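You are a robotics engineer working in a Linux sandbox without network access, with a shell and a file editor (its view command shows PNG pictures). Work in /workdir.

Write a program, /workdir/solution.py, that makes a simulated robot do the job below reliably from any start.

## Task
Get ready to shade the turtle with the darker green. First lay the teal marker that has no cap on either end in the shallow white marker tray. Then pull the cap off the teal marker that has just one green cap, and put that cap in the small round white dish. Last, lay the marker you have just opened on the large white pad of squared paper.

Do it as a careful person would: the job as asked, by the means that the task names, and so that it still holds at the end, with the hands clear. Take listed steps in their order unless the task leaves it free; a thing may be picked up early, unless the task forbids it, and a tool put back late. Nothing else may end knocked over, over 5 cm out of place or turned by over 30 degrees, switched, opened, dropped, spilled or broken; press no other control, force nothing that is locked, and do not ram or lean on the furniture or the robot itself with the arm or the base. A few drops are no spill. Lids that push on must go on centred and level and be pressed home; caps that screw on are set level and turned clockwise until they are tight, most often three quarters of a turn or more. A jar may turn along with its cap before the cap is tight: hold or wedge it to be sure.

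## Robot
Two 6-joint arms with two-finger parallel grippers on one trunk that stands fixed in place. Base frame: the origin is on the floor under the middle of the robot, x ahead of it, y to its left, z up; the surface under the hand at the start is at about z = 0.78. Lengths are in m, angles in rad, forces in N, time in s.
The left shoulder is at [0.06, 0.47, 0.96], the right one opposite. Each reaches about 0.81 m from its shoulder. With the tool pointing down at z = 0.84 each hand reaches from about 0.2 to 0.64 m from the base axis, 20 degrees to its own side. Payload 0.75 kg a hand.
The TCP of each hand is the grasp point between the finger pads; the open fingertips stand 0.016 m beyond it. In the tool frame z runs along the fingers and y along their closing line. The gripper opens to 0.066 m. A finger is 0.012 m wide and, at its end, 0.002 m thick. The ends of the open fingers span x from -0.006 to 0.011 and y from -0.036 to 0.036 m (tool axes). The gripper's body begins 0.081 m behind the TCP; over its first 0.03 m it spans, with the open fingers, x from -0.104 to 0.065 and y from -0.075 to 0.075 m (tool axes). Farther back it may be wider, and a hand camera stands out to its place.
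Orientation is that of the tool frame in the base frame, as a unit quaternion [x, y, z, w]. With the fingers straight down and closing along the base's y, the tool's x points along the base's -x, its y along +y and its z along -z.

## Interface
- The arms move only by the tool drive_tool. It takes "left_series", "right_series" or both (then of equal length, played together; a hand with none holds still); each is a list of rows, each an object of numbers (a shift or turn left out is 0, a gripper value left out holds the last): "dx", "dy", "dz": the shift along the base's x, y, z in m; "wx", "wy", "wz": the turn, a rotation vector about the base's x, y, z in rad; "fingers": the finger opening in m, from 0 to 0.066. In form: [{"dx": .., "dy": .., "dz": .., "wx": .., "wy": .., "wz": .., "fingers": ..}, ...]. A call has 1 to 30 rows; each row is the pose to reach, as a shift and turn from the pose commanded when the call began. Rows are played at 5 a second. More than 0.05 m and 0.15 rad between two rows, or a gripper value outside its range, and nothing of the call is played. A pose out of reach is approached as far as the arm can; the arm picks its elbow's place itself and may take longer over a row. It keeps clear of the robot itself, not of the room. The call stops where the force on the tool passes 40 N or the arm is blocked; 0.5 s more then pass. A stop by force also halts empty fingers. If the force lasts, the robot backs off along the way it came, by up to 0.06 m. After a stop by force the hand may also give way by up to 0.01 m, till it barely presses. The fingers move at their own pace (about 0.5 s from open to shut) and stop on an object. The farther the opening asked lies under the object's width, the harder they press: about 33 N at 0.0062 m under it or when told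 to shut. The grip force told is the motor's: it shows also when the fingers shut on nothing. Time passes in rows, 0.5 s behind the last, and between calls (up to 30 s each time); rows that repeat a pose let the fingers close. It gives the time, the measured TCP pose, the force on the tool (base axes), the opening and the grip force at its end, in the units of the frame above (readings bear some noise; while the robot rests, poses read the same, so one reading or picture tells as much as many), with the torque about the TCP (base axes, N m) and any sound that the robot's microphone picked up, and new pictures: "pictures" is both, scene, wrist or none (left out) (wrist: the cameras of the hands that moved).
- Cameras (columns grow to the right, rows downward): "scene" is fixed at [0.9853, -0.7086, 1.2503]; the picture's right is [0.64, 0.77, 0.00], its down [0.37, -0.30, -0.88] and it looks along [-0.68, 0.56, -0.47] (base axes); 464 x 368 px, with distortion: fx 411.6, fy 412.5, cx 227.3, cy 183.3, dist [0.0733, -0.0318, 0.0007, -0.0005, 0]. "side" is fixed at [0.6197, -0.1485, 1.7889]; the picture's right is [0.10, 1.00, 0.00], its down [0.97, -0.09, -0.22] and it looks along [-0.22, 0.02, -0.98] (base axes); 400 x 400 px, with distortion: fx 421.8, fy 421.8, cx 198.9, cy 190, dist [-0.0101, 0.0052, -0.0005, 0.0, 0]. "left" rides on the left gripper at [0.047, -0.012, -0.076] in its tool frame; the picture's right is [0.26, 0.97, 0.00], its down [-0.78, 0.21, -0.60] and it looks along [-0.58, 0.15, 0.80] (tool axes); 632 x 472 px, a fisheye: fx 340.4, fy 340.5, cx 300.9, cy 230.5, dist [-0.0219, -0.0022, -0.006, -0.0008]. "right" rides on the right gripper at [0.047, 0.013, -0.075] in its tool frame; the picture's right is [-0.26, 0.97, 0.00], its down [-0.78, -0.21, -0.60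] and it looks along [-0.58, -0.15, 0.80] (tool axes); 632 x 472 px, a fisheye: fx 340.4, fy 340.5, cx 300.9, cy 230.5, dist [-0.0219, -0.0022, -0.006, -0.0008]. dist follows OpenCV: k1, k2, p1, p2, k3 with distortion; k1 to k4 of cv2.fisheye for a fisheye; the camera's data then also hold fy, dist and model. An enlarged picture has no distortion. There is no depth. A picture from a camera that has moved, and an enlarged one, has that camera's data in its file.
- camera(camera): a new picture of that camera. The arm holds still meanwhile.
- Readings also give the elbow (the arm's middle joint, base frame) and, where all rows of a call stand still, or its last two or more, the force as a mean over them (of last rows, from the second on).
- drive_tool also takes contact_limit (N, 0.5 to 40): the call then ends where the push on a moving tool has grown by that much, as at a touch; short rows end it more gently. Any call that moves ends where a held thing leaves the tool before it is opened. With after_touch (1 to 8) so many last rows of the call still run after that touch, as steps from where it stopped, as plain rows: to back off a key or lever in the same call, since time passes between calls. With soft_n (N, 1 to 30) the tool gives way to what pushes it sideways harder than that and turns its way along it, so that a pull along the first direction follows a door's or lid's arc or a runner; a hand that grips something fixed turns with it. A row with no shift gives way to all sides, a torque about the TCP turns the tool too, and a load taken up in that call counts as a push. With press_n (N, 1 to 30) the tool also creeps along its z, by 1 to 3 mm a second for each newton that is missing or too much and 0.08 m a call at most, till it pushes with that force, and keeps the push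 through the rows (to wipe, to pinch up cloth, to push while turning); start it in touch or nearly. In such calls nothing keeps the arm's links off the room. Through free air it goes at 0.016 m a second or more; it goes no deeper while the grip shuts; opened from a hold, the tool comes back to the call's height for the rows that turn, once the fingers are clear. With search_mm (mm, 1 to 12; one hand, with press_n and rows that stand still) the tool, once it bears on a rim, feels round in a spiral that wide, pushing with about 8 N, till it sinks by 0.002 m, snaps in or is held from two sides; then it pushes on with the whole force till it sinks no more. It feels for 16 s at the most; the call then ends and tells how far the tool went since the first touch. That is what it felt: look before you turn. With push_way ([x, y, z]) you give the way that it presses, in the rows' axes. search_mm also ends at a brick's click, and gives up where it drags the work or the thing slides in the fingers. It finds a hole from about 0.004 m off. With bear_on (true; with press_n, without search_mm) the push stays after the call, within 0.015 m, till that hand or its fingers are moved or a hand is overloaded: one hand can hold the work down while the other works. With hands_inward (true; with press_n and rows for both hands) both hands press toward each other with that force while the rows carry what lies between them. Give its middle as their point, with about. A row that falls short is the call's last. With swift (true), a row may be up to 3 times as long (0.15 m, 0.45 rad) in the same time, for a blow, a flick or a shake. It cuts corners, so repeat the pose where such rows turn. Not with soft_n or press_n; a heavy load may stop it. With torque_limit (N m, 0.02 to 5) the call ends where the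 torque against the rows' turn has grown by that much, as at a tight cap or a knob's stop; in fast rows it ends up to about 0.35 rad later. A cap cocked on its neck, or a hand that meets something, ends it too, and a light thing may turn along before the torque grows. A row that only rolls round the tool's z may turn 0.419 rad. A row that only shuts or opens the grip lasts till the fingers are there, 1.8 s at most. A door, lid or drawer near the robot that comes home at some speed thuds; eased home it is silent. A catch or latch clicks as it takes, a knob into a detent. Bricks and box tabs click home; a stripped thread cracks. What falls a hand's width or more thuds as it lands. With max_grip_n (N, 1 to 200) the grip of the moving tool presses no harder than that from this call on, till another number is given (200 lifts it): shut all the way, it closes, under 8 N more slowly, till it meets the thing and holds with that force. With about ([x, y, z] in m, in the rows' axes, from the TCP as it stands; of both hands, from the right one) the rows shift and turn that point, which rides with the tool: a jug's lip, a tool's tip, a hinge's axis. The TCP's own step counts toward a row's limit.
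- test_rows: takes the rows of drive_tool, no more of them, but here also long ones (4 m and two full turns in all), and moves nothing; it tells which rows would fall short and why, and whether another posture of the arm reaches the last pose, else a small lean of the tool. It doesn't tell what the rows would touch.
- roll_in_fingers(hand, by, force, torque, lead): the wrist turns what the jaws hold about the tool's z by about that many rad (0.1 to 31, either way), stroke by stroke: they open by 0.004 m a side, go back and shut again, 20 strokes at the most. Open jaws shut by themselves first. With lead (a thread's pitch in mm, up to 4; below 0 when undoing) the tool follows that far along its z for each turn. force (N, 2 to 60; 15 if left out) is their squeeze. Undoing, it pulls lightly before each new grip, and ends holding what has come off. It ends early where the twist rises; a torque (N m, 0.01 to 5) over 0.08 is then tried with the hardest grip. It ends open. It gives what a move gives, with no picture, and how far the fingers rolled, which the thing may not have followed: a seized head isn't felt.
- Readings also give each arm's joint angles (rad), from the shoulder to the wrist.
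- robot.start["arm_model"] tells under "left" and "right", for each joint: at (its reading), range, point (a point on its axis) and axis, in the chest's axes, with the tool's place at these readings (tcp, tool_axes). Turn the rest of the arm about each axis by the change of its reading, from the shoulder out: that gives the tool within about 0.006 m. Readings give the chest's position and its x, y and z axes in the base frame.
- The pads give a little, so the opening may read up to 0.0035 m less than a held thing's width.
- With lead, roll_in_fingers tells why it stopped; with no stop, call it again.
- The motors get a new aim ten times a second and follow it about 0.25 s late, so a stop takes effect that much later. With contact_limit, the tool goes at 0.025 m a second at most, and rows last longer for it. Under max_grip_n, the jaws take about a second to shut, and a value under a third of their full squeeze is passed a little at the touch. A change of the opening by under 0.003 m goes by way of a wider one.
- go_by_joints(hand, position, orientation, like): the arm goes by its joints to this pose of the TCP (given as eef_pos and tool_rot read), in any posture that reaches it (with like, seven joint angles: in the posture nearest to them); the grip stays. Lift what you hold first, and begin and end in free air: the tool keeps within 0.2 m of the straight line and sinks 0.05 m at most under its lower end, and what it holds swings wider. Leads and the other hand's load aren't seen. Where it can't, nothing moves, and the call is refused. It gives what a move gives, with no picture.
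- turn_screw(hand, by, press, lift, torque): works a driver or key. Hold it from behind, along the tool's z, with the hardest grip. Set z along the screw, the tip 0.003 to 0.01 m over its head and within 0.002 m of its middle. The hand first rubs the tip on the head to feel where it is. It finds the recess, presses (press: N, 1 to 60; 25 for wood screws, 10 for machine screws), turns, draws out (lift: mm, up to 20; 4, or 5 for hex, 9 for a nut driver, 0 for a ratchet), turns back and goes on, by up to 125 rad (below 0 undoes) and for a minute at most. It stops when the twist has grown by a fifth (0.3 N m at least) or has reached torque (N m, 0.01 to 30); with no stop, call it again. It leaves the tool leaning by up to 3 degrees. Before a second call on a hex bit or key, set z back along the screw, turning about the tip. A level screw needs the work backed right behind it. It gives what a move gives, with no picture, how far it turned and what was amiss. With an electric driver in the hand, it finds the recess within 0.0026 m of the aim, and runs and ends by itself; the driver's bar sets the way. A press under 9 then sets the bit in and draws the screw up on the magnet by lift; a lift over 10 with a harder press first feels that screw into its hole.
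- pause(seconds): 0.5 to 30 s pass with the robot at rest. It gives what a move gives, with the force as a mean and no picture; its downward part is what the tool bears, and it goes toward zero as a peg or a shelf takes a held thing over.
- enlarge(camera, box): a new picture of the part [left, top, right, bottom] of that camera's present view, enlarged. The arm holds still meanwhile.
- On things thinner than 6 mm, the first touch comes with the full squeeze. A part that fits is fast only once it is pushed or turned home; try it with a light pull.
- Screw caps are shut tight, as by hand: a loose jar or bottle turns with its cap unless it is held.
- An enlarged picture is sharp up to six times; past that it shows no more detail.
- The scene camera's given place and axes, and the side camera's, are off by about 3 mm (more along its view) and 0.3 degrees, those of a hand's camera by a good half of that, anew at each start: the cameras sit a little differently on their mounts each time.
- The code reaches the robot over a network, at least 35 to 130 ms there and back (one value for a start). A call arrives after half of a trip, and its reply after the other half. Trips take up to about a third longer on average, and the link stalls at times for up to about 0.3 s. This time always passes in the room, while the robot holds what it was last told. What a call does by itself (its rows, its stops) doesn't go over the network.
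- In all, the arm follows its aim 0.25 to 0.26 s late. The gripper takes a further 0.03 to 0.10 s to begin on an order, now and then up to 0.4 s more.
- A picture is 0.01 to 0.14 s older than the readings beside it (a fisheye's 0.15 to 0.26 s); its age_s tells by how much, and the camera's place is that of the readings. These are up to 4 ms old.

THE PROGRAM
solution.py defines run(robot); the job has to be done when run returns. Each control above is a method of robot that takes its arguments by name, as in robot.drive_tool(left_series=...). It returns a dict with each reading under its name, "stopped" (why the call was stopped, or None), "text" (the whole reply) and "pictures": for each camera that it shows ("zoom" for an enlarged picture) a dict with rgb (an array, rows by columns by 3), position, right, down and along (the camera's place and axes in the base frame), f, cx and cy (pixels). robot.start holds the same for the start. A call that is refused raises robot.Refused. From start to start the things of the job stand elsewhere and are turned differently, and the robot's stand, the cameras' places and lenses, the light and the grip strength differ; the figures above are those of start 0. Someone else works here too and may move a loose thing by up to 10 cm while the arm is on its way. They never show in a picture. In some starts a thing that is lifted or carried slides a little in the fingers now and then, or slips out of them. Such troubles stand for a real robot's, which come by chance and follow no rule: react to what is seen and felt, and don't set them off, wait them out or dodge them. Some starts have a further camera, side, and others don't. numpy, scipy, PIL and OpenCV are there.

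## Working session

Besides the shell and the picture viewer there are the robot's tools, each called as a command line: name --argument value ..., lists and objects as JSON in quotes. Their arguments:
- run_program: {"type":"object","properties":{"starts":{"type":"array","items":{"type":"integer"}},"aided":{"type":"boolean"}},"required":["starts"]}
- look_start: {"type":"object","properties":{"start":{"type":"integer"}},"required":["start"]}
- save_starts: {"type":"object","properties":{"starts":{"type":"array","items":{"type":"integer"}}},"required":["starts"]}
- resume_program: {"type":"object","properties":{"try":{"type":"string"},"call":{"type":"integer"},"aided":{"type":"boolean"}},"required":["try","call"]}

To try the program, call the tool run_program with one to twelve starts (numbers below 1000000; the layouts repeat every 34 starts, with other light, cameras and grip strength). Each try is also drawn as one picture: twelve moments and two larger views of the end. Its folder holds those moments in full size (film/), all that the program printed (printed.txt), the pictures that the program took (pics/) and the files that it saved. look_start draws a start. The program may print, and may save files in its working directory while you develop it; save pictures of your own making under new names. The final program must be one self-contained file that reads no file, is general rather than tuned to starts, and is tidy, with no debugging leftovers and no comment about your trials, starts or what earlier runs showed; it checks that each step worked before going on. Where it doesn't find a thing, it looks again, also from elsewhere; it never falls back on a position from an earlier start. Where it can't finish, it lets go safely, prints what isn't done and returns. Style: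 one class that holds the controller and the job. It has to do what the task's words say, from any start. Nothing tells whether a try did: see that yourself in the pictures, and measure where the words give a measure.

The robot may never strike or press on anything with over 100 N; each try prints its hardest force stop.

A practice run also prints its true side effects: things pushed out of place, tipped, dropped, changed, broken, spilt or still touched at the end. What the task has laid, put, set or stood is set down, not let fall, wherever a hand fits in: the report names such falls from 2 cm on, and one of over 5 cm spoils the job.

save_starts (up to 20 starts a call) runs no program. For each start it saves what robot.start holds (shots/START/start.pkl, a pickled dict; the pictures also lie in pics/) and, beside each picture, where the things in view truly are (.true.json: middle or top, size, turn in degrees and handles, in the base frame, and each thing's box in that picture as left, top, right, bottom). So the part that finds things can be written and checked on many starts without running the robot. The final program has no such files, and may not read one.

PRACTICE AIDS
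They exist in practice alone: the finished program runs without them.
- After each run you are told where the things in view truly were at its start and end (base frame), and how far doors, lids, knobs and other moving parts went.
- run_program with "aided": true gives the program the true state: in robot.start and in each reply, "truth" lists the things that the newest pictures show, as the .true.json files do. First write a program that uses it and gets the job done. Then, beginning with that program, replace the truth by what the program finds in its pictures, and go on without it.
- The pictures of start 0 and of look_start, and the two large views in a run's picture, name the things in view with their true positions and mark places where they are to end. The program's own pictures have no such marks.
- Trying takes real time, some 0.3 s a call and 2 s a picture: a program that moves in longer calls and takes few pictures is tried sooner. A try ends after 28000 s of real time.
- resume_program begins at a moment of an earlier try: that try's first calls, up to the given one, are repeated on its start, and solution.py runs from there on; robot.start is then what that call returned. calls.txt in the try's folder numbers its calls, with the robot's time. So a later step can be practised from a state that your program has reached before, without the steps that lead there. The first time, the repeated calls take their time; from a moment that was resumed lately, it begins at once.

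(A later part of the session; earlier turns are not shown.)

```bash
cd /workdir/dev && wc -l p*.py t3.py && cat p1_geo.py
```

```text
  277 p1_geo.py
  176 p2_see.py
  258 p3_ctl.py
  313 p4_job.py
   73 t3.py
 1097 total
"""Put the bare marker in the tray, uncap the other one, put its cap in the dish, lay it on the pad.

The arms' readings are a few degrees off, so each hand picture is matched to the table's grain as the
scene camera shows it. That calibrates the arms as they work; things are found by colour and outline.
"""
from types import SimpleNamespace as Record

import cv2
import numpy as np
from scipy.spatial.transform import Rotation

HANDS = ("left", "right")
UP = np.array([0.0, 0.0, 1.0])
TABLE = 0.78
WOOD, GREEN, TEAL, WHITE = range(4)
AREA = np.array([[0.19, -0.72], [0.80, 0.46]])  # the table within the arms' reach

# The arms: the six moving joints, the lead that each needs against its friction, and their droop.
JOINTS = [0, 1, 3, 4, 5, 6]
PLAY = np.array([3.0, 3.0, 7.5, 2.5, 4.0, 3.0]) * 1e-3
DRAG = np.array([0.0, 0.03, 0.0, 0.0, 0.0, 0.0])
DROOP = np.array([0.0, 0.049, 0.017, 0.0, 0.0, 0.0])
HAND_LENGTH, STRETCH = 0.216, 0.578  # wrist to fingertips; shoulder to wrist with the elbow still bent
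TIP = np.array([0.001, 0.0, 0.016])  # the fingertips' edge that is lowest on a leaning hand

# Calibration: the scene camera's error, then for each arm its joint offsets, its camera's seat and
# what is left over at its present place. SPREAD is how large each may be.
SCENE = slice(0, 6)
OFFSETS = {"left": slice(6, 12), "right": slice(24, 30)}
SEAT = {"left": slice(12, 18), "right": slice(30, 36)}
LOCAL = {"left": slice(18, 24), "right": slice(36, 42)}
ARM_SPREAD = [0.025, 0.01, 0.015, 0.08, 0.03, 0.04] + [0.0012] * 3 + [0.003] * 3 + [0.0007] * 3 + [0.003] * 3
SPREAD = np.array([0.005] * 3 + [0.006] * 3 + ARM_SPREAD * 2)


# ---------------------------------------------------------------- geometry and kinematics

def turn(vector):
    return cv2.Rodrigues(np.asarray(vector, float))[0]


def turn_vector(matrix):
    return Rotation.from_matrix(matrix).as_rotvec()


def wrap(angle):
    return (angle + np.pi) % (2 * np.pi) - np.pi


def level(yaw):
    return np.array([np.cos(yaw), np.sin(yaw), 0.0])


def heading(vector):
    return np.arctan2(vector[1], vector[0])


def tool_axes(yaw, lean):
    """Fingers down and closing level, the camera side toward yaw, the fingertips leaning that way."""
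    return turn(UP * yaw) @ np.diag([1.0, -1.0, -1.0]) @ turn([0.0, lean, 0.0])


def tool_yaw(axes):
    return heading(axes[:, 1]) + np.pi / 2


def box(xs, ys, zs):
    return np.array([(x, y, z) for x in xs for y in ys for z in zs])


def make_arm(model, chest):
    axes = np.array(model["axis"])[JOINTS]
    return Record(at=np.array(model["at"])[JOINTS], limits=np.array(model["range"])[JOINTS],
                  points=np.array(model["point"])[JOINTS] + chest, tcp=np.array(model["tcp"]) + chest,
                  axes=axes / np.linalg.norm(axes, axis=1)[:, None],
                  tool=Rotation.from_matrix(np.array(model["tool_axes"]).T).as_matrix())


def forward(arm, joints):
    """The TCP's place, the tool's axes and the Jacobian."""
    rot, shift, axes, points = np.eye(3), np.zeros(3), [], []
    for axis, point, angle in zip(arm.axes, arm.points, joints - arm.at):
        axes.append(rot @ axis)
        points.append(rot @ point + shift)
        rot = rot @ turn(axis * angle)
        shift = points[-1] - rot @ point
    tcp = rot @ arm.tcp + shift
    return tcp, rot @ arm.tool, np.vstack([np.cross(axes, tcp - np.array(points)).T, np.array(axes).T])


def inverse(arm, tcp, axes, joints):
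    """The joints near the given ones that bring the tool to this pose, and how far they miss it."""
    weight = np.array([1, 1, 1, 0.2, 0.2, 0.2])
    for _ in range(40):
        place, rot, jacobian = forward(arm, joints)
        error = np.r_[tcp - place, turn_vector(axes @ rot.T)] * weight
        if np.linalg.norm(error) < 2e-5:
            break
        jacobian = jacobian * weight[:, None]
        step = jacobian.T @ np.linalg.solve(jacobian @ jacobian.T + 2e-5 * np.eye(6), error)
        joints = np.clip(joints + step * min(1.0, 0.3 / (np.abs(step).max() + 1e-9)), *arm.limits.T)
    return joints, np.linalg.norm(error)


def wrist_roll(arm, point, axes):
    """How far a hand at this pose is turned from facing its own shoulder with its camera side."""
    return wrap(tool_yaw(axes) - heading(arm.points[0] - point))


def finger_parts(opening):
    """Convex pieces of both fingers in the tool frame: the two blades first."""
    blade = np.vstack([box((0.001, 0.008), (0, 0.003), (0.016,)), box((-0.02, 0.024), (0.0055, 0.024), (-0.048,))])
    knuckle = np.array([(0.0205 + 0.009 * np.cos(a), y, -0.051 + 0.009 * np.sin(a))
                        for a in np.arange(8) * np.pi / 4 for y in (0.005, 0.024)])
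    root = box((-0.0215, 0.021), (0.0055, 0.025), (-0.048, -0.085))
    return [(part + [0, opening / 2, 0]) * [1, side, 1] for part in (blade, knuckle, root) for side in (-1, 1)]


# ---------------------------------------------------------------- cameras

def make_view(picture):
    axes = np.array([picture["right"], picture["down"], picture["along"]]).T
    return Record(rgb=np.asarray(picture["rgb"]), place=np.array(picture["position"], float),
                  axes=Rotation.from_matrix(axes).as_matrix(), fisheye=picture.get("model") == "fisheye",
                  focal=np.array([picture["f"], picture.get("fy", picture["f"])]),
                  centre=np.array([picture["cx"], picture["cy"]]), dist=np.array(picture.get("dist", np.zeros(5))))


def project(view, points):
    x, y, z = np.moveaxis((points - view.place) @ view.axes, -1, 0)
    k = view.dist
    if view.fisheye:
        radius = np.hypot(x, y) + 1e-9
        angle = np.arctan2(radius, z)
        square = np.minimum(angle, 1.3) ** 2
        gain = angle * (1 + square * (k[0] + square * (k[1] + square * (k[2] + square * k[3])))) / radius
        u, v = x * gain, y * gain
    else:
        x, y = x / np.maximum(z, 1e-3), y / np.maximum(z, 1e-3)
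        square = np.minimum(x * x + y * y, 1.0)
        gain = 1 + square * (k[0] + square * (k[1] + square * k[4]))
        u = x * gain + 2 * k[2] * x * y + k[3] * (square + 2 * x * x)
        v = y * gain + 2 * k[3] * x * y + k[2] * (square + 2 * y * y)
    return (np.stack([u, v], -1) * view.focal + view.centre).astype(np.float32)


def sample(view, image, points):
    """An image's values at a grid of points in the room; zero outside the picture."""
    return cv2.remap(image, project(view, points), None, cv2.INTER_LINEAR)


def grid(low, high, step, height):
    x, y = np.meshgrid(np.arange(low[0], high[0], step), np.arange(low[1], high[1], step), indexing="ij")
    return np.dstack([x, y, np.full_like(x, height)])


def on_table(origin, rays):
    return origin + rays * ((TABLE - origin[2]) / rays[..., 2:])


def silhouette(view, parts):
    """The pixels that these convex pieces cover."""
    mask = np.zeros(view.rgb.shape[:2], np.uint8)
    share = np.linspace(0, 0.5, 4)[:, None]
    for part in parts:
        points = (part[:, None, None] * share + part[None, :, None] * (1 - share)).reshape(-1, 3)
        rays = points - view.place
        points = points[rays @ view.axes[:, 2] > 0.05 * np.linalg.norm(rays, axis=1)]
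        if len(points) > 2:
            outline = cv2.convexHull(np.round(project(view, points) * 16).astype(np.int32))
            cv2.fillConvexPoly(mask, outline, 1, cv2.LINE_8, 4)
    return mask


def climb(score, start, steps, rounds=5):
    """Pattern search for the highest score."""
    best, steps = np.array(start, float), np.array(steps, float)
    top = score(best)
    for _ in range(rounds):
        for _ in range(12):
            before = top
            for step in np.vstack([np.diag(steps)[steps > 0], -np.diag(steps)[steps > 0]]):
                value = score(best + step)
                if value > top:
                    best, top = best + step, value
            if top == before:
                break
        steps /= 2
    return best


def camera_seat(view, opening):
    """How far a hand camera (given in the tool frame) sits from its stated place, by its fingertips."""
    light = cv2.GaussianBlur(view.rgb.max(axis=2), (0, 0), 0.8).astype(np.float32)
    tips = [box((-0.004, 0.012), (side * opening / 2, side * (opening / 2 + 0.008)), (0.016, -0.004))
            for side in (-1, 1)]
    near = cv2.dilate(silhouette(view, tips), np.ones((25, 25))) > 0
    dark, bright = np.percentile(light[near], (15, 80))
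    evidence = np.clip((0.6 * dark + 0.4 * bright - light) / 15, -1, 1) * near
    blades = finger_parts(opening)[:2]
    return climb(lambda seat: evidence[silhouette(view, [blade - seat for blade in blades]) > 0].sum()
                 - 1e6 * seat @ seat, np.zeros(3), [0.001] * 3, 4)


# ---------------------------------------------------------------- colours and the table's grain

def ramp(value, zero, one):
    return np.clip((value - zero) / (one - zero), 0, 1)


def sort_colours(view, hidden):
    """Give the view soft masks of its colours, judged against the wood's, and the wood's grain."""
    rows, columns = np.indices(hidden.shape)
    free = (hidden == 0) & (np.minimum(rows, columns) > 1) & (rows < len(rows) - 2) & (columns < rows.shape[1] - 2)
    if view.fisheye:
        free &= np.hypot(columns - view.centre[0], rows - view.centre[1]) < 1.03 * view.focal[0]
    logs = np.log(cv2.GaussianBlur(view.rgb, (0, 0), 0.7).astype(np.float32) + 8)
    tones = np.dstack([logs[..., 0] - logs[..., 1], logs[..., 2] - logs[..., 1], logs[..., 1]])
    warmth = tones[..., 0] - tones[..., 1]
    lit = free & (tones[..., 2] > 4.2) & (tones[..., 0] > 0.03) & (tones[..., 1] < -0.05)
    if lit.sum() > 500:
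        lit &= warmth > np.percentile(warmth[lit], 85) - 0.18
        tones = tones - np.median(tones[lit], axis=0)
    else:
        tones = tones - np.float32([0.19, -0.21, 5.1])
    red, blue, light = np.moveaxis(tones, -1, 0)
    wood = ramp(blue - red, 0.29, 0.19) * ramp(red, -0.16, -0.1) * ramp(light, -1.2, -0.9)
    green = ramp(red, -0.14, -0.22) * ramp(blue, 0.13, 0.03) * ramp(light, -0.9, -0.6)
    teal = ramp(red, -0.24, -0.32) * ramp(blue, 0.08, 0.15) * ramp(light, 0.3, 0.1)
    white = np.clip(1 - wood - green - teal, 0, 1) * ramp(light, -0.55, -0.25)
    view.colours = (np.dstack([wood, green, teal, white]) * free[..., None]).astype(np.float32)
    plain = cv2.erode((view.colours[..., WOOD] > 0.5).astype(np.float32), np.ones((5, 5)))
    view.grain = np.dstack([np.log(view.rgb.mean(axis=2, dtype=np.float32) + 12), plain])


def grain_from_above(view, points):
    """The fine pattern of the wood at a grid of table points, and where the view shows it."""
    light, plain = np.moveaxis(sample(view, view.grain, points), -1, 0)
    plain = (plain > 0.99).astype(np.float32)
    fine, coarse = (cv2.GaussianBlur(light * plain, (0, 0), blur) / (cv2.GaussianBlur(plain, (0, 0), blur) + 1e-4)
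                    for blur in (1, 6))
    return (fine - coarse) * plain, plain


def match_grain(pattern, reference, usable, reach):
    """Pairs of pixels (row, column) at which the pattern and the reference show the same wood."""
    half = 15
    edge = half + reach
    cover = cv2.blur(usable, (2 * half, 2 * half))
    places = [(i, j) for i in range(edge, pattern.shape[0] - edge, half)
              for j in range(edge, pattern.shape[1] - edge, half) if cover[i, j] > 0.8]
    pairs = []
    for i, j in places[::len(places) // 400 + 1]:
        fit = cv2.matchTemplate(reference[i - edge:i + edge + 1, j - edge:j + edge + 1],
                                pattern[i - half:i + half + 1, j - half:j + half + 1], cv2.TM_CCOEFF_NORMED)
        _, top, _, (v, u) = cv2.minMaxLoc(fit)
        if top > 0.4 and 0 < min(u, v) and max(u, v) < 2 * reach:
            across = [(a - b) / (2 * (a + b - 2 * top) - 1e-9)
                      for a, b in ((fit[u - 1, v], fit[u + 1, v]), (fit[u, v - 1], fit[u, v + 1]))]
            pairs.append([(i, j), (i + u - reach + across[0], j + v - reach + across[1])])
    if len(pairs) < 15:
        return np.zeros((0, 2, 2))
    pairs = np.array(pairs)
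    _, agree = cv2.findHomography(pairs[:, 0], pairs[:, 1], cv2.RANSAC, 2.0)
    return pairs[agree.ravel() > 0]


def update_estimate(mean, covariance, misfit, noise):
    """Iterated Kalman update for a misfit that ought to be zero."""
    estimate, prior = mean, np.linalg.inv(covariance)
    for _ in range(4):
        error = misfit(estimate)
        slopes = np.array([misfit(estimate + step) - error for step in np.eye(len(mean)) * 1e-5]).T / 1e-5
        weights = 1 / (1 + (error / (1.5 * np.median(np.abs(error)) + 3e-4)) ** 2) / noise ** 2
        information = prior + slopes.T @ (slopes * weights[:, None])
        estimate = estimate - np.linalg.solve(information, prior @ (estimate - mean) + slopes.T @ (weights * error))
    return estimate, np.linalg.inv(information), (estimate - mean) @ prior @ (estimate - mean)
```

```bash
cd /workdir/dev && cat p2_see.py
```

```text
# ---------------------------------------------------------------- the things, and finding them

def circle(radius, centre=(0, 0, 0)):
    return np.array([radius * level(angle) for angle in np.arange(24) * np.pi / 12]) + centre


def rod(*sections):
    """A round piece along x, from (x, radius) pairs."""
    return np.vstack([circle(radius, (0, 0, x))[::3, ::-1] for x, radius in sections])


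THICK, HALF_LENGTH, CAP_AT = 0.013, 0.072, 0.0615
BACK = np.array([-1, 1, 1])
BODY = box((-0.044, 0.044), (-THICK / 2, THICK / 2), (-THICK / 2, THICK / 2))
NECK, NIB = rod((0.044, 0.0048), (0.056, 0.0045), (0.062, 0.0025)), rod((0.062, 0.0022), (HALF_LENGTH, 0))
CAP = box((-0.0175, 0.0175), (-0.007, 0.007), (-THICK / 2, THICK / 2))
CAP_ON = CAP + [CAP_AT, 0, 0]
CAP_CORE = CAP * 0.7 + [CAP_AT, 0, 0]
PAD_HALF, STRIP_HALF = 0.094, 0.0315
STRIP_MIDDLE, STRIP_AXES = np.array([-0.0315, -0.004, 0]), turn(np.radians(37) * UP)
STRIP = box((-0.105, 0.105), (-STRIP_HALF, STRIP_HALF), (0,)) @ STRIP_AXES.T + STRIP_MIDDLE
TURTLE = circle(0.017, (0.015, 0.03, 0))
TRAY_MARKERS = [BODY[:, [1, 0, 2]] + [x, 0, 0] for x in (-0.082, -0.042, -0.002)]
BOWL = np.vstack([circle(0.0445), circle(0.036, (0, 0, -0.018)), circle(0.024, (0, 0, -0.033))])

# How much wood, green, teal and white speak for each colour: glare whitens a marker, and white things bear others.
EVIDENCE = {TEAL: (0, 0, 1, 0.4), GREEN: (0, 1, 0, 0.2), WHITE: (0, 1, 1, 1)}

# A shape: convex pieces by colour; checks (a piece, a colour, its least and largest share there); its origin's
# height; the blur that it stands out from; its turns in steps of 5 degrees; and the least match that counts.
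BARE_END = [(rod((0.05, 0.003), (0.059, 0.002)), TEAL, 0.4, 1), (CAP_CORE, GREEN, 0, 0.3)]
BARE_BACK = [(part * BACK, *rule) for part, *rule in BARE_END] + [(BODY, TEAL, 0.15, 1)]
SMALL = dict(rest=THICK / 2, blur=0.007, least=0.3)
BARE = Record(pieces={TEAL: [BODY, NECK, NECK * BACK], GREEN: [NIB, NIB * BACK]}, checks=BARE_END + BARE_BACK,
              turns=36, **SMALL)
SHAPES = {
    "bare marker": BARE,
    "opened marker": BARE,
    "capped marker": Record(pieces={TEAL: [BODY, NECK * BACK], GREEN: [CAP_ON, NIB * BACK]},
                            checks=BARE_BACK + [(CAP_CORE, GREEN, 0.4, 1)], turns=72, **SMALL),
    "cap": Record(pieces={GREEN: [CAP]}, turns=36, **SMALL,
                  checks=[(CAP, GREEN, 0.4, 1)] + [(CAP + [x, 0, 0], colour, 0, 0.4)
                                                   for x in (-0.038, 0.038) for colour in (TEAL, GREEN)]),
    "tray": Record(pieces={WHITE: [box((-0.105, 0.105), (-0.09, 0.09), (0, -0.009))], TEAL: TRAY_MARKERS},
                   checks=[(part, TEAL, 0.15, 1) for part in TRAY_MARKERS[1:]], rest=0.011, blur=0.01, turns=72, least=0.45),
    "pad": Record(pieces={WHITE: [box((-PAD_HALF, PAD_HALF), (-PAD_HALF, PAD_HALF), (0,)), STRIP], GREEN: [TURTLE]},
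                  checks=[(TURTLE, WHITE, 0, 0.7), (TURTLE, WOOD, 0, 0.5)], rest=0.004, blur=0.01, turns=72, least=0.5),
    "dish": Record(pieces={WHITE: [BOWL]}, checks=[(BOWL, WHITE, 0.5, 1)], rest=0.033, blur=0.01, turns=1, least=0.65),
}


def contrast(value, known, blur):
    """How far each value stands out from the known values around it."""
    return value - known * cv2.GaussianBlur(value, (0, 0), blur) / (cv2.GaussianBlur(known, (0, 0), blur) + 1e-3)


def make_sight(view, shape, middle, radius, step):
    """What a view shows about a point, redrawn on a level plane, with the contrast of the shape's colours."""
    extent = max(np.linalg.norm(part, axis=1).max() for parts in shape.pieces.values() for part in parts)
    half = int((radius + extent) / step) * step
    points = grid(middle - half, middle + half + step / 2, step, middle[2])
    colours = sample(view, view.colours, points)
    known, blur = colours.sum(axis=2), shape.blur / step
    return Record(eye=view.place, corner=points[0, 0], step=step, colours=colours, known=known, blur=blur,
                  contrast={colour: contrast(colours @ np.float32(EVIDENCE[colour]), known, blur) for colour in shape.pieces})


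def cover(sight, parts, place, axes):
    """The cells of a sight that these pieces of a thing would cover."""
    mask = np.zeros(sight.known.shape, np.uint8)
    for part in parts:
        rays = place + part @ axes.T - sight.eye
        cells = (sight.eye + rays * ((sight.corner[2] - sight.eye[2]) / rays[:, 2:]) - sight.corner) / sight.step
        cv2.fillConvexPoly(mask, cv2.convexHull(np.round(cells[:, 1::-1] * 16).astype(np.int32)), 1, cv2.LINE_8, 4)
    return mask


def agreement(sights, pieces, place, axes):
    """The number of cells over which the sights bear out these coloured pieces at this pose."""
    masks = [(sight.contrast[colour], cover(sight, parts, place, axes))
             for sight in sights for colour, parts in pieces.items()]
    return sum(cv2.mean(image, mask)[0] * cv2.countNonZero(mask) for image, mask in masks)


def judge(sights, shape, place, axes):
    """A thing at this pose: how well its main colour matches, how much is seen, and how its checks come out."""
    colour, parts = next(iter(shape.pieces.items()))
    ideal, unseen = 1e-6, 1
    for sight in sights:
        mask = cover(sight, parts, place, axes).astype(np.float32)
        shown, whole = ((contrast(mask * known, known, sight.blur) * mask).sum()
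                        for known in (sight.known, np.ones_like(mask)))
        ideal, unseen = ideal + shown, unseen * (1 - shown / (whole + 1e-6))
    match = agreement(sights, {colour: parts}, place, axes) / ideal
    verdicts = []
    for part, colour, least, most in shape.checks:
        shares = np.sum([cv2.mean(sight.colours, cover(sight, [part], place, axes)) for sight in sights], axis=0)
        if shares.sum() > 0.2:
            verdicts.append(least <= shares[colour] / shares.sum() <= most)
    return Record(place=place, axes=axes, match=match, seen=1 - unseen, checked=len(verdicts) == len(shape.checks),
                  likely=match > shape.least and unseen < 0.7 and all(verdicts))


def fit(views, shape, place, axes, freedom):
    """The pose near this one at which the shape suits the views best; freedom is along and about its axes."""
    sights = [make_sight(view, shape, place, 0.035, shape.blur / 10) for view in views]

    def pose(change):
        return place + axes @ (change * freedom)[:3], axes @ turn((change * freedom)[3:])

    change = climb(lambda change: agreement(sights, shape.pieces, *pose(change)) - 15 * change @ change,
                   np.zeros(6), 0.5 * (np.array(freedom) > 0))
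    return judge(sights, shape, *pose(change))


def correlate(image, mask):
    """The image's sum under the mask, for the mask's middle at each cell."""
    left, top, width, height = cv2.boundingRect(mask)
    middle = len(mask) // 2
    half = max(middle - left, middle - top, left + width - middle, top + height - middle)
    kernel = mask[max(middle - half, 0):middle + half + 1, max(middle - half, 0):middle + half + 1]
    return cv2.filter2D(image, -1, kernel.astype(np.float32), borderType=cv2.BORDER_CONSTANT)


def candidates(views, shape, middle, radius):
    """The few poses within this radius at which a lying thing suits the views best, the nearer favoured."""
    step, yaws = shape.blur * 0.45, np.radians(5) * np.arange(shape.turns)
    sights = [make_sight(view, shape, middle, radius, step) for view in views]
    scores = np.array([sum(correlate(sight.contrast[colour], cover(sight, parts, middle, turn(yaw * UP)))
                           for sight in sights for colour, parts in shape.pieces.items()) for yaw in yaws])
    places = sights[0].corner + np.dstack([*np.indices(scores.shape[1:]), np.zeros(scores.shape[1:])]) * step
    distance = np.linalg.norm(places - middle, axis=2)
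    on_top = ((places[..., :2] > AREA[0]) & (places[..., :2] < AREA[1])).all(axis=2)
    best = scores.max(axis=0) * (1 - distance) * (distance < radius) * on_top
    least = 0.3 * best.max()
    for _ in range(8):
        row, column = np.unravel_index(best.argmax(), best.shape)
        if best[row, column] <= max(least, 3):
            return
        thing = fit(views, shape, places[row, column], turn(yaws[scores[:, row, column].argmax()] * UP),
                    [0.01, 0.01, 0, 0, 0, 0.1 * (shape.turns > 1)])
        yield thing
        near = np.abs((places - thing.place) @ thing.axes)
        best[(near[..., 0] < 0.05) & (near[..., 1] < 0.02)] = best[row, column] = 0


# ---------------------------------------------------------------- where things are laid

# The height of each holder's floor, and the part of it (x and y from, to) in which a thing counts as laid.
FLOORS = {"tray": 0.004, "pad": 0.004, "dish": 0.007}
ROOM = {"tray": np.array([[0.008, -0.085], [0.1, 0.085]]), "pad": PAD_HALF * np.array([[-1, -1], [1, 1]]),
        "dish": 0.033 * np.array([[-1, -1], [1, 1]])}


def margin(holder, points):
    """How far these points, in a holder's frame, keep inside its room."""
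    return np.minimum(points[..., :2] - ROOM[holder][0], ROOM[holder][1] - points[..., :2]).min(axis=(-2, -1))


def pad_spots():
    """Places and turns for a marker on the pad: well inside it, and beside the turtle's card where it can be."""
    places, spots = grid((-0.04, -0.04), (0.045, 0.045), 0.01, 0).reshape(-1, 3), []
    for yaw in np.radians(np.arange(7, 360, 10)):
        points = places[:, None] + np.linspace(-HALF_LENGTH, HALF_LENGTH, 5)[:, None] * level(yaw)
        beside = np.abs((points - STRIP_MIDDLE) @ STRIP_AXES[:, 1]) - STRIP_HALF
        inside = margin("pad", points)
        merit = 2 * np.minimum(inside, 0.016) + np.clip(beside, 0, 0.018) @ [0.1, 0.2, 0.4, 0.2, 0.1]
        spots += [(value, place, yaw) for value, place in zip(merit[inside > 0.004], places[inside > 0.004])]
    return [(place, yaw) for _, place, yaw in sorted(spots, key=lambda spot: -spot[0])]


SPOTS = {"tray": [(np.array([0.052, 0, 0]), side * np.pi / 2 + skew) for skew in (0, 0.2, -0.2) for side in (-1, 1)],
         "pad": pad_spots(),
         "dish": [(np.zeros(3), np.radians(yaw)) for yaw in (-90, -110, -70, -130, -20, -160)]}
```

```bash
cd /workdir/dev && cat p3_ctl.py
```

```text
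# ---------------------------------------------------------------- the job

CARRY, CRUISE = 0.044, 0.09  # the fingertips' height over the table on their way, with a load and without
DEPTH = 0.003  # how far the fingertips reach below the middle of what they grip
MIDDLES = [np.array([0.43, y, TABLE]) for y in (-0.36, -0.12, 0.12)]
LOOKOUTS = {hand: [(np.array(tip), tool_axes(*np.radians(angles))) for tip, angles in poses] for hand, poses in {
    "left": [((0.32, 0.3, 1.03), (170, 10)), ((0.33, 0.1, 0.98), (-150, 15)), ((0.3, 0.28, 1.0), (-130, 20))],
    "right": [((0.36, -0.38, 1.03), (190, 10)), ((0.48, -0.27, 1.0), (190, 10)), ((0.38, -0.14, 0.98), (120, 25))]}.items()}
STEPS = [("lay the bare marker in the tray", ("right", "bare marker", "tray")),
         ("pull the cap off the other marker", None),
         ("put the cap in the dish", ("left", "cap", "dish")),
         ("lay the opened marker on the pad", ("right", "opened marker", "pad"))]


def make_grip(name):
    """The hold to take on a thing: the hand leans so that its camera sees it and the other hand has room."""
    ahead, lean = {"capped marker": (0.008, 30), "cap": (0.0015, 22)}.get(name, (0.0, 25))
    axes = tool_axes(0, np.radians(lean)).T
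    return Record(name=name, place=axes @ [ahead, 0, DEPTH], axes=axes)


def hand_pose(grip, place, axes):
    """The fingertips and the tool's axes at which the gripped thing has this pose."""
    axes = axes @ grip.axes.T
    return place - axes @ grip.place, axes


class MarkerJob:
    """The controller of both arms, and the job."""

    def __init__(self, robot):
        self.robot = robot
        chest = np.array(robot.start["chest position"])
        self.arms = {hand: make_arm(robot.start["arm_model"][hand], chest) for hand in HANDS}
        self.errors, self.doubt = np.zeros(len(SPREAD)), np.diag(SPREAD ** 2)
        self.scene = make_view(robot.start["pictures"]["scene"])
        self.table_map = None
        self.known = {}  # each thing as it was last seen
        self.grips = dict.fromkeys(HANDS)  # what each hand holds, placed from its fingertips in its axes
        self.undone = [deed for deed, _ in STEPS]
        self.read(robot.start)
        for arm in self.arms.values():
            arm.aim = arm.joints

    # ------------------------------------------------------------ moving

    def read(self, reply):
        for hand, arm in self.arms.items():
            arm.place = np.array(reply[hand + "_eef_pos"])
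            arm.rot = Rotation.from_quat(reply[hand + "_tool_rot"]).as_matrix()
            arm.joints = inverse(arm, arm.place, arm.rot, np.array(reply[hand + "_joint angles"])[JOINTS])[0]
            arm.opening = reply[hand + "_opening"]
            if self.grips[hand] and arm.opening < 0.007:
                print(f"The {self.grips[hand].name} has slipped out of the {hand} hand.")
                self.forget_grip(hand)

    def true_tool(self, hand, errors):
        arm, local = self.arms[hand], errors[LOCAL[hand]]
        tcp, axes, _ = forward(arm, arm.joints + errors[OFFSETS[hand]])
        return tcp + local[:3], turn(local[3:]) @ axes

    def pose(self, hand):
        """Where the fingertips truly are, and the tool's true axes."""
        tcp, axes = self.true_tool(hand, self.errors)
        return tcp + axes @ TIP, axes

    def solve(self, hand, tip, axes, joints):
        """The joint readings at which the hand truly has this pose, and how far they miss it."""
        offsets, local = self.errors[OFFSETS[hand]], self.errors[LOCAL[hand]]
        joints, miss = inverse(self.arms[hand], tip - axes @ TIP - local[:3], turn(-local[3:]) @ axes, joints + offsets)
        return joints - offsets, miss

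    def reaches(self, hand, tip, axes):
        """Whether the hand gets there with its elbow and wrist bent and no joint near its stop."""
        arm, side = self.arms[hand], 1 if hand == "right" else -1
        roll = wrist_roll(arm, tip, axes)
        if np.linalg.norm(tip - HAND_LENGTH * axes[:, 2] - arm.points[1]) > STRETCH or abs(roll) > 2.95:
            return False
        guess = [side * heading(tip - arm.points[0]), 0.6, 1.4, 0, 1.0, -side * roll]
        joints, miss = self.solve(hand, tip, axes, np.array(guess))
        spare = np.minimum(joints - arm.limits[:, 0], arm.limits[:, 1] - joints).min()
        return miss < 5e-4 and spare > 0.1 and joints[4] > 0.35 and abs(joints[3]) < 1.5

    def swing(self, hand, tip, axes):
        """The turn about the vertical to this pose, the way round that the wrist allows."""
        arm, (start, rot) = self.arms[hand], self.pose(hand)
        return (wrist_roll(arm, tip, axes) - wrist_roll(arm, start, rot)
                + wrap(heading(tip - arm.points[0]) - heading(start - arm.points[0])))

    def rows(self, hand, tip, axes, shares):
        """Rows along the straight way to a pose, each joint led by what its friction and droop take."""
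        arm, (start, rot) = self.arms[hand], self.pose(hand)
        swing = self.swing(hand, tip, axes)
        rest = turn_vector(rot.T @ turn(-swing * UP) @ axes)
        joints, lever = arm.joints, forward(arm, arm.joints)[2][2]
        lead = wanted = arm.aim - joints
        origin, origin_axes, _ = forward(arm, joints + lead + DROOP * lever)
        rows = []
        for share in shares:
            between = turn(share * swing * UP) @ rot @ turn(share * rest)
            ahead = self.solve(hand, start + share * (tip - start), between, joints)[0]
            lever = forward(arm, ahead)[2][2]
            play = PLAY + DRAG * np.abs(lever)
            wanted = np.clip(wanted + (ahead - joints) * play / 0.001, -play, play)
            joints, lead = ahead, lead + np.clip(wanted - lead, -play, play)
            place, pointing, _ = forward(arm, joints + lead + DROOP * lever)
            step = np.r_[place - origin, turn_vector(pointing @ origin_axes.T)]
            rows.append(dict(zip(("dx", "dy", "dz", "wx", "wy", "wz"), step.tolist())))
        return rows, lead

    def move(self, goals, pace=0.025):
        """Take the hands to their (tip, axes) together, by at most pace a row."""
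        need = np.inf
        while need > 24:
            need = 0
            for hand, (tip, axes) in goals.items():
                start, rot = self.pose(hand)
                swing = self.swing(hand, tip, axes)
                angle = np.hypot(swing, np.linalg.norm(turn_vector(rot.T @ turn(-swing * UP) @ axes)))
                need = max(need, np.linalg.norm(tip - start) / pace, angle / 0.1)
            count = int(min(need, 24)) + 4
            speeds = np.minimum(np.minimum(np.arange(1, count + 1), np.arange(count, 0, -1)), 3)
            shares = np.cumsum(speeds) / speeds.sum() * min(1, 24 / (need + 1e-9))
            plans = {hand: self.rows(hand, *goal, np.r_[shares, shares[-1]]) for hand, goal in goals.items()}
            reply = self.robot.drive_tool(**{hand + "_series": rows for hand, (rows, _) in plans.items()})
            self.read(reply)
            for hand, (_, lead) in plans.items():
                self.arms[hand].aim = self.arms[hand].joints + (0 if reply["stopped"] else lead)
            if reply["stopped"]:
                self.read(self.robot.pause(seconds=1))
                raise RuntimeError("a move was cut short")

    def travel(self, hand, tip, axes):
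        """Go to a pose: up first and down last if it lies aside, low with a load, slowly near the table."""
        start, rot = self.pose(hand)
        height = TABLE + (CARRY if self.grips[hand] else CRUISE)
        if np.linalg.norm((tip - start)[:2]) + 0.05 * abs(self.swing(hand, tip, axes)) > 0.015:
            if start[2] < height - 0.005:
                self.move({hand: (np.r_[start[:2], height], rot)}, 0.01)
            self.move({hand: (np.r_[tip[:2], max(tip[2], height)], axes)}, 0.015 if self.grips[hand] else 0.025)
            if tip[2] > height - 0.005:
                return
        if self.pose(hand)[0][2] > tip[2] + 0.012:
            self.move({hand: (tip + 0.008 * UP, axes)}, 0.012)
        self.move({hand: (tip, axes)}, 0.008)

    def fingers(self, hand, opening):
        self.read(self.robot.drive_tool(**{hand + "_series": [{"fingers": opening}] * 3}))

    # ------------------------------------------------------------ looking

    def hand_parts(self, hand, with_body):
        tcp, axes = self.true_tool(hand, self.errors)
        parts = finger_parts(self.arms[hand].opening)
        if with_body:
            parts += [box((-0.03, 0.03), (-0.075, 0.075), (-0.07, -0.2)), box((0, 0.062), (-0.025, 0.025), (-0.07, -0.1))]
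        return [tcp + part @ axes.T for part in parts]

    def snapshot(self, hand):
        """A picture from a hand at rest, placed in its tool's frame."""
        self.read(self.robot.pause(seconds=0.5))
        arm, view = self.arms[hand], make_view(self.robot.camera(camera=hand)["pictures"][hand])
        view.place, view.axes = arm.rot.T @ (view.place - arm.place), arm.rot.T @ view.axes
        return view

    def true_camera(self, hand, mount, errors):
        (tcp, axes), seat = self.true_tool(hand, errors), errors[SEAT[hand]]
        return tcp + axes @ (mount[0] + seat[:3]), axes @ turn(seat[3:]) @ mount[1]

    def from_map(self, points, errors):
        """Where points of the map, which trusts the scene camera's stated place, truly lie."""
        error = errors[SCENE]
        return on_table(self.scene.place + error[:3], (points - self.scene.place) @ turn(error[3:]).T)

    def scene_view(self, middle, width):
        """An enlarged scene picture of the table about a point, placed as stated."""
        size = np.array(self.scene.rgb.shape[1::-1])
        half = size / 2 * np.clip(width * self.scene.focal[0] / np.linalg.norm(middle - self.scene.place) / size[0], 0.17, 1)
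        centre = np.clip(project(self.scene, middle), half, size - half)
        reply = self.robot.enlarge(camera="scene", box=np.r_[centre - half, centre + half].astype(int).tolist())
        return make_view(reply["pictures"]["zoom"])

    def overview(self, middle):
        """An enlarged scene picture about a point, placed where the camera truly is."""
        view, error = self.scene_view(middle, 0.5), self.errors[SCENE]
        view.place, view.axes = view.place + error[:3], turn(error[3:]) @ view.axes
        sort_colours(view, np.zeros(view.rgb.shape[:2]))
        return view

    def map_table(self):
        """The table's grain from above at 1 mm, from the scene camera."""
        points = grid(*AREA, 0.001, TABLE)
        total, weights = 0, 0
        for view in [self.scene] + [self.scene_view(middle, 0.45) for middle in MIDDLES]:
            sort_colours(view, np.zeros(view.rgb.shape[:2]))
            pattern, plain = grain_from_above(view, points)
            weight = plain * float(view.focal[0] / 500) ** 4
            total, weights = total + pattern * weight, weights + weight
        self.table_map = np.dstack([total / (weights + 1e-6), weights > 0]).astype(np.float32)

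    def calibrate(self, hand, view, mount):
        """Correct the estimated errors so that this hand picture agrees with the map."""
        mean, doubt, local = self.errors.copy(), self.doubt.copy(), LOCAL[hand]
        mean[local], doubt[local], doubt[:, local] = 0, 0, 0
        doubt[local, local] = np.diag(SPREAD[local] ** 2)
        rough = np.sqrt(np.diag(doubt)[OFFSETS[hand]].sum()) > 0.04
        estimate, result = mean, None
        for coarse, reach in [(2, 32), (2, 8), (1, 5)] if rough else [(1, 10), (1, 4)]:
            view.place, view.axes = self.true_camera(hand, mount, estimate)
            radius = 1.8 * (view.place[2] - TABLE)
            low, high = (np.clip((view.place[:2] + side * radius - AREA[0]) * 1000, 0, self.table_map.shape[:2])
                         .astype(int) for side in (-1, 1))
            if (high - low).min() < 80:
                break
            shape = (high - low) // coarse
            high = low + shape * coarse
            part = cv2.resize(self.table_map[low[0]:high[0], low[1]:high[1]], shape[::-1], interpolation=cv2.INTER_AREA)

            def map_points(pixels):
                flat = AREA[0] + (low + (pixels + 0.5) * coarse - 0.5) / 1000
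                return np.concatenate([flat, np.full_like(flat[..., :1], TABLE)], -1)

            pattern, plain = grain_from_above(view, self.from_map(map_points(np.dstack(np.indices(shape))), estimate))
            pairs = match_grain(pattern, part[..., 0].copy(), plain * part[..., 1], reach)
            if len(pairs) < 15:
                break
            rays = (self.from_map(map_points(pairs[:, 0]), estimate) - view.place) @ view.axes
            matched = map_points(pairs[:, 1])

            def misfit(errors):
                place, axes = self.true_camera(hand, mount, errors)
                return (on_table(place, rays @ axes.T) - self.from_map(matched, errors))[:, :2].ravel()

            result = update_estimate(mean, doubt, misfit, 0.0005 * coarse * np.sqrt(1 + len(pairs) / 40))
            estimate = result[0]
            view.matches = len(pairs), np.sqrt(np.mean(misfit(estimate) ** 2)) * 1000, result[2]
        if result is not None and result[2] < 150:
            self.errors, self.doubt = result[:2]
        view.place, view.axes = self.true_camera(hand, mount, self.errors)

    def look(self, hand, view=None):
        """A picture from this hand's camera, placed where the camera truly is."""
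        view = view or self.snapshot(hand)
        mount = view.place, view.axes
        view.place, view.axes = self.true_camera(hand, mount, self.errors)
        parts = [part for other in HANDS for part in self.hand_parts(other, other != hand)]
        sort_colours(view, cv2.dilate(silhouette(view, parts), np.ones((7, 7))))
        self.calibrate(hand, view, mount)
        return view

    def seat_camera(self, hand):
        view = self.snapshot(hand)
        seat = np.arange(len(SPREAD))[SEAT[hand]][:3]
        self.errors[seat] = camera_seat(view, self.arms[hand].opening)
        self.doubt[seat, seat] = 0.0005 ** 2
        return self.look(hand, view)
```

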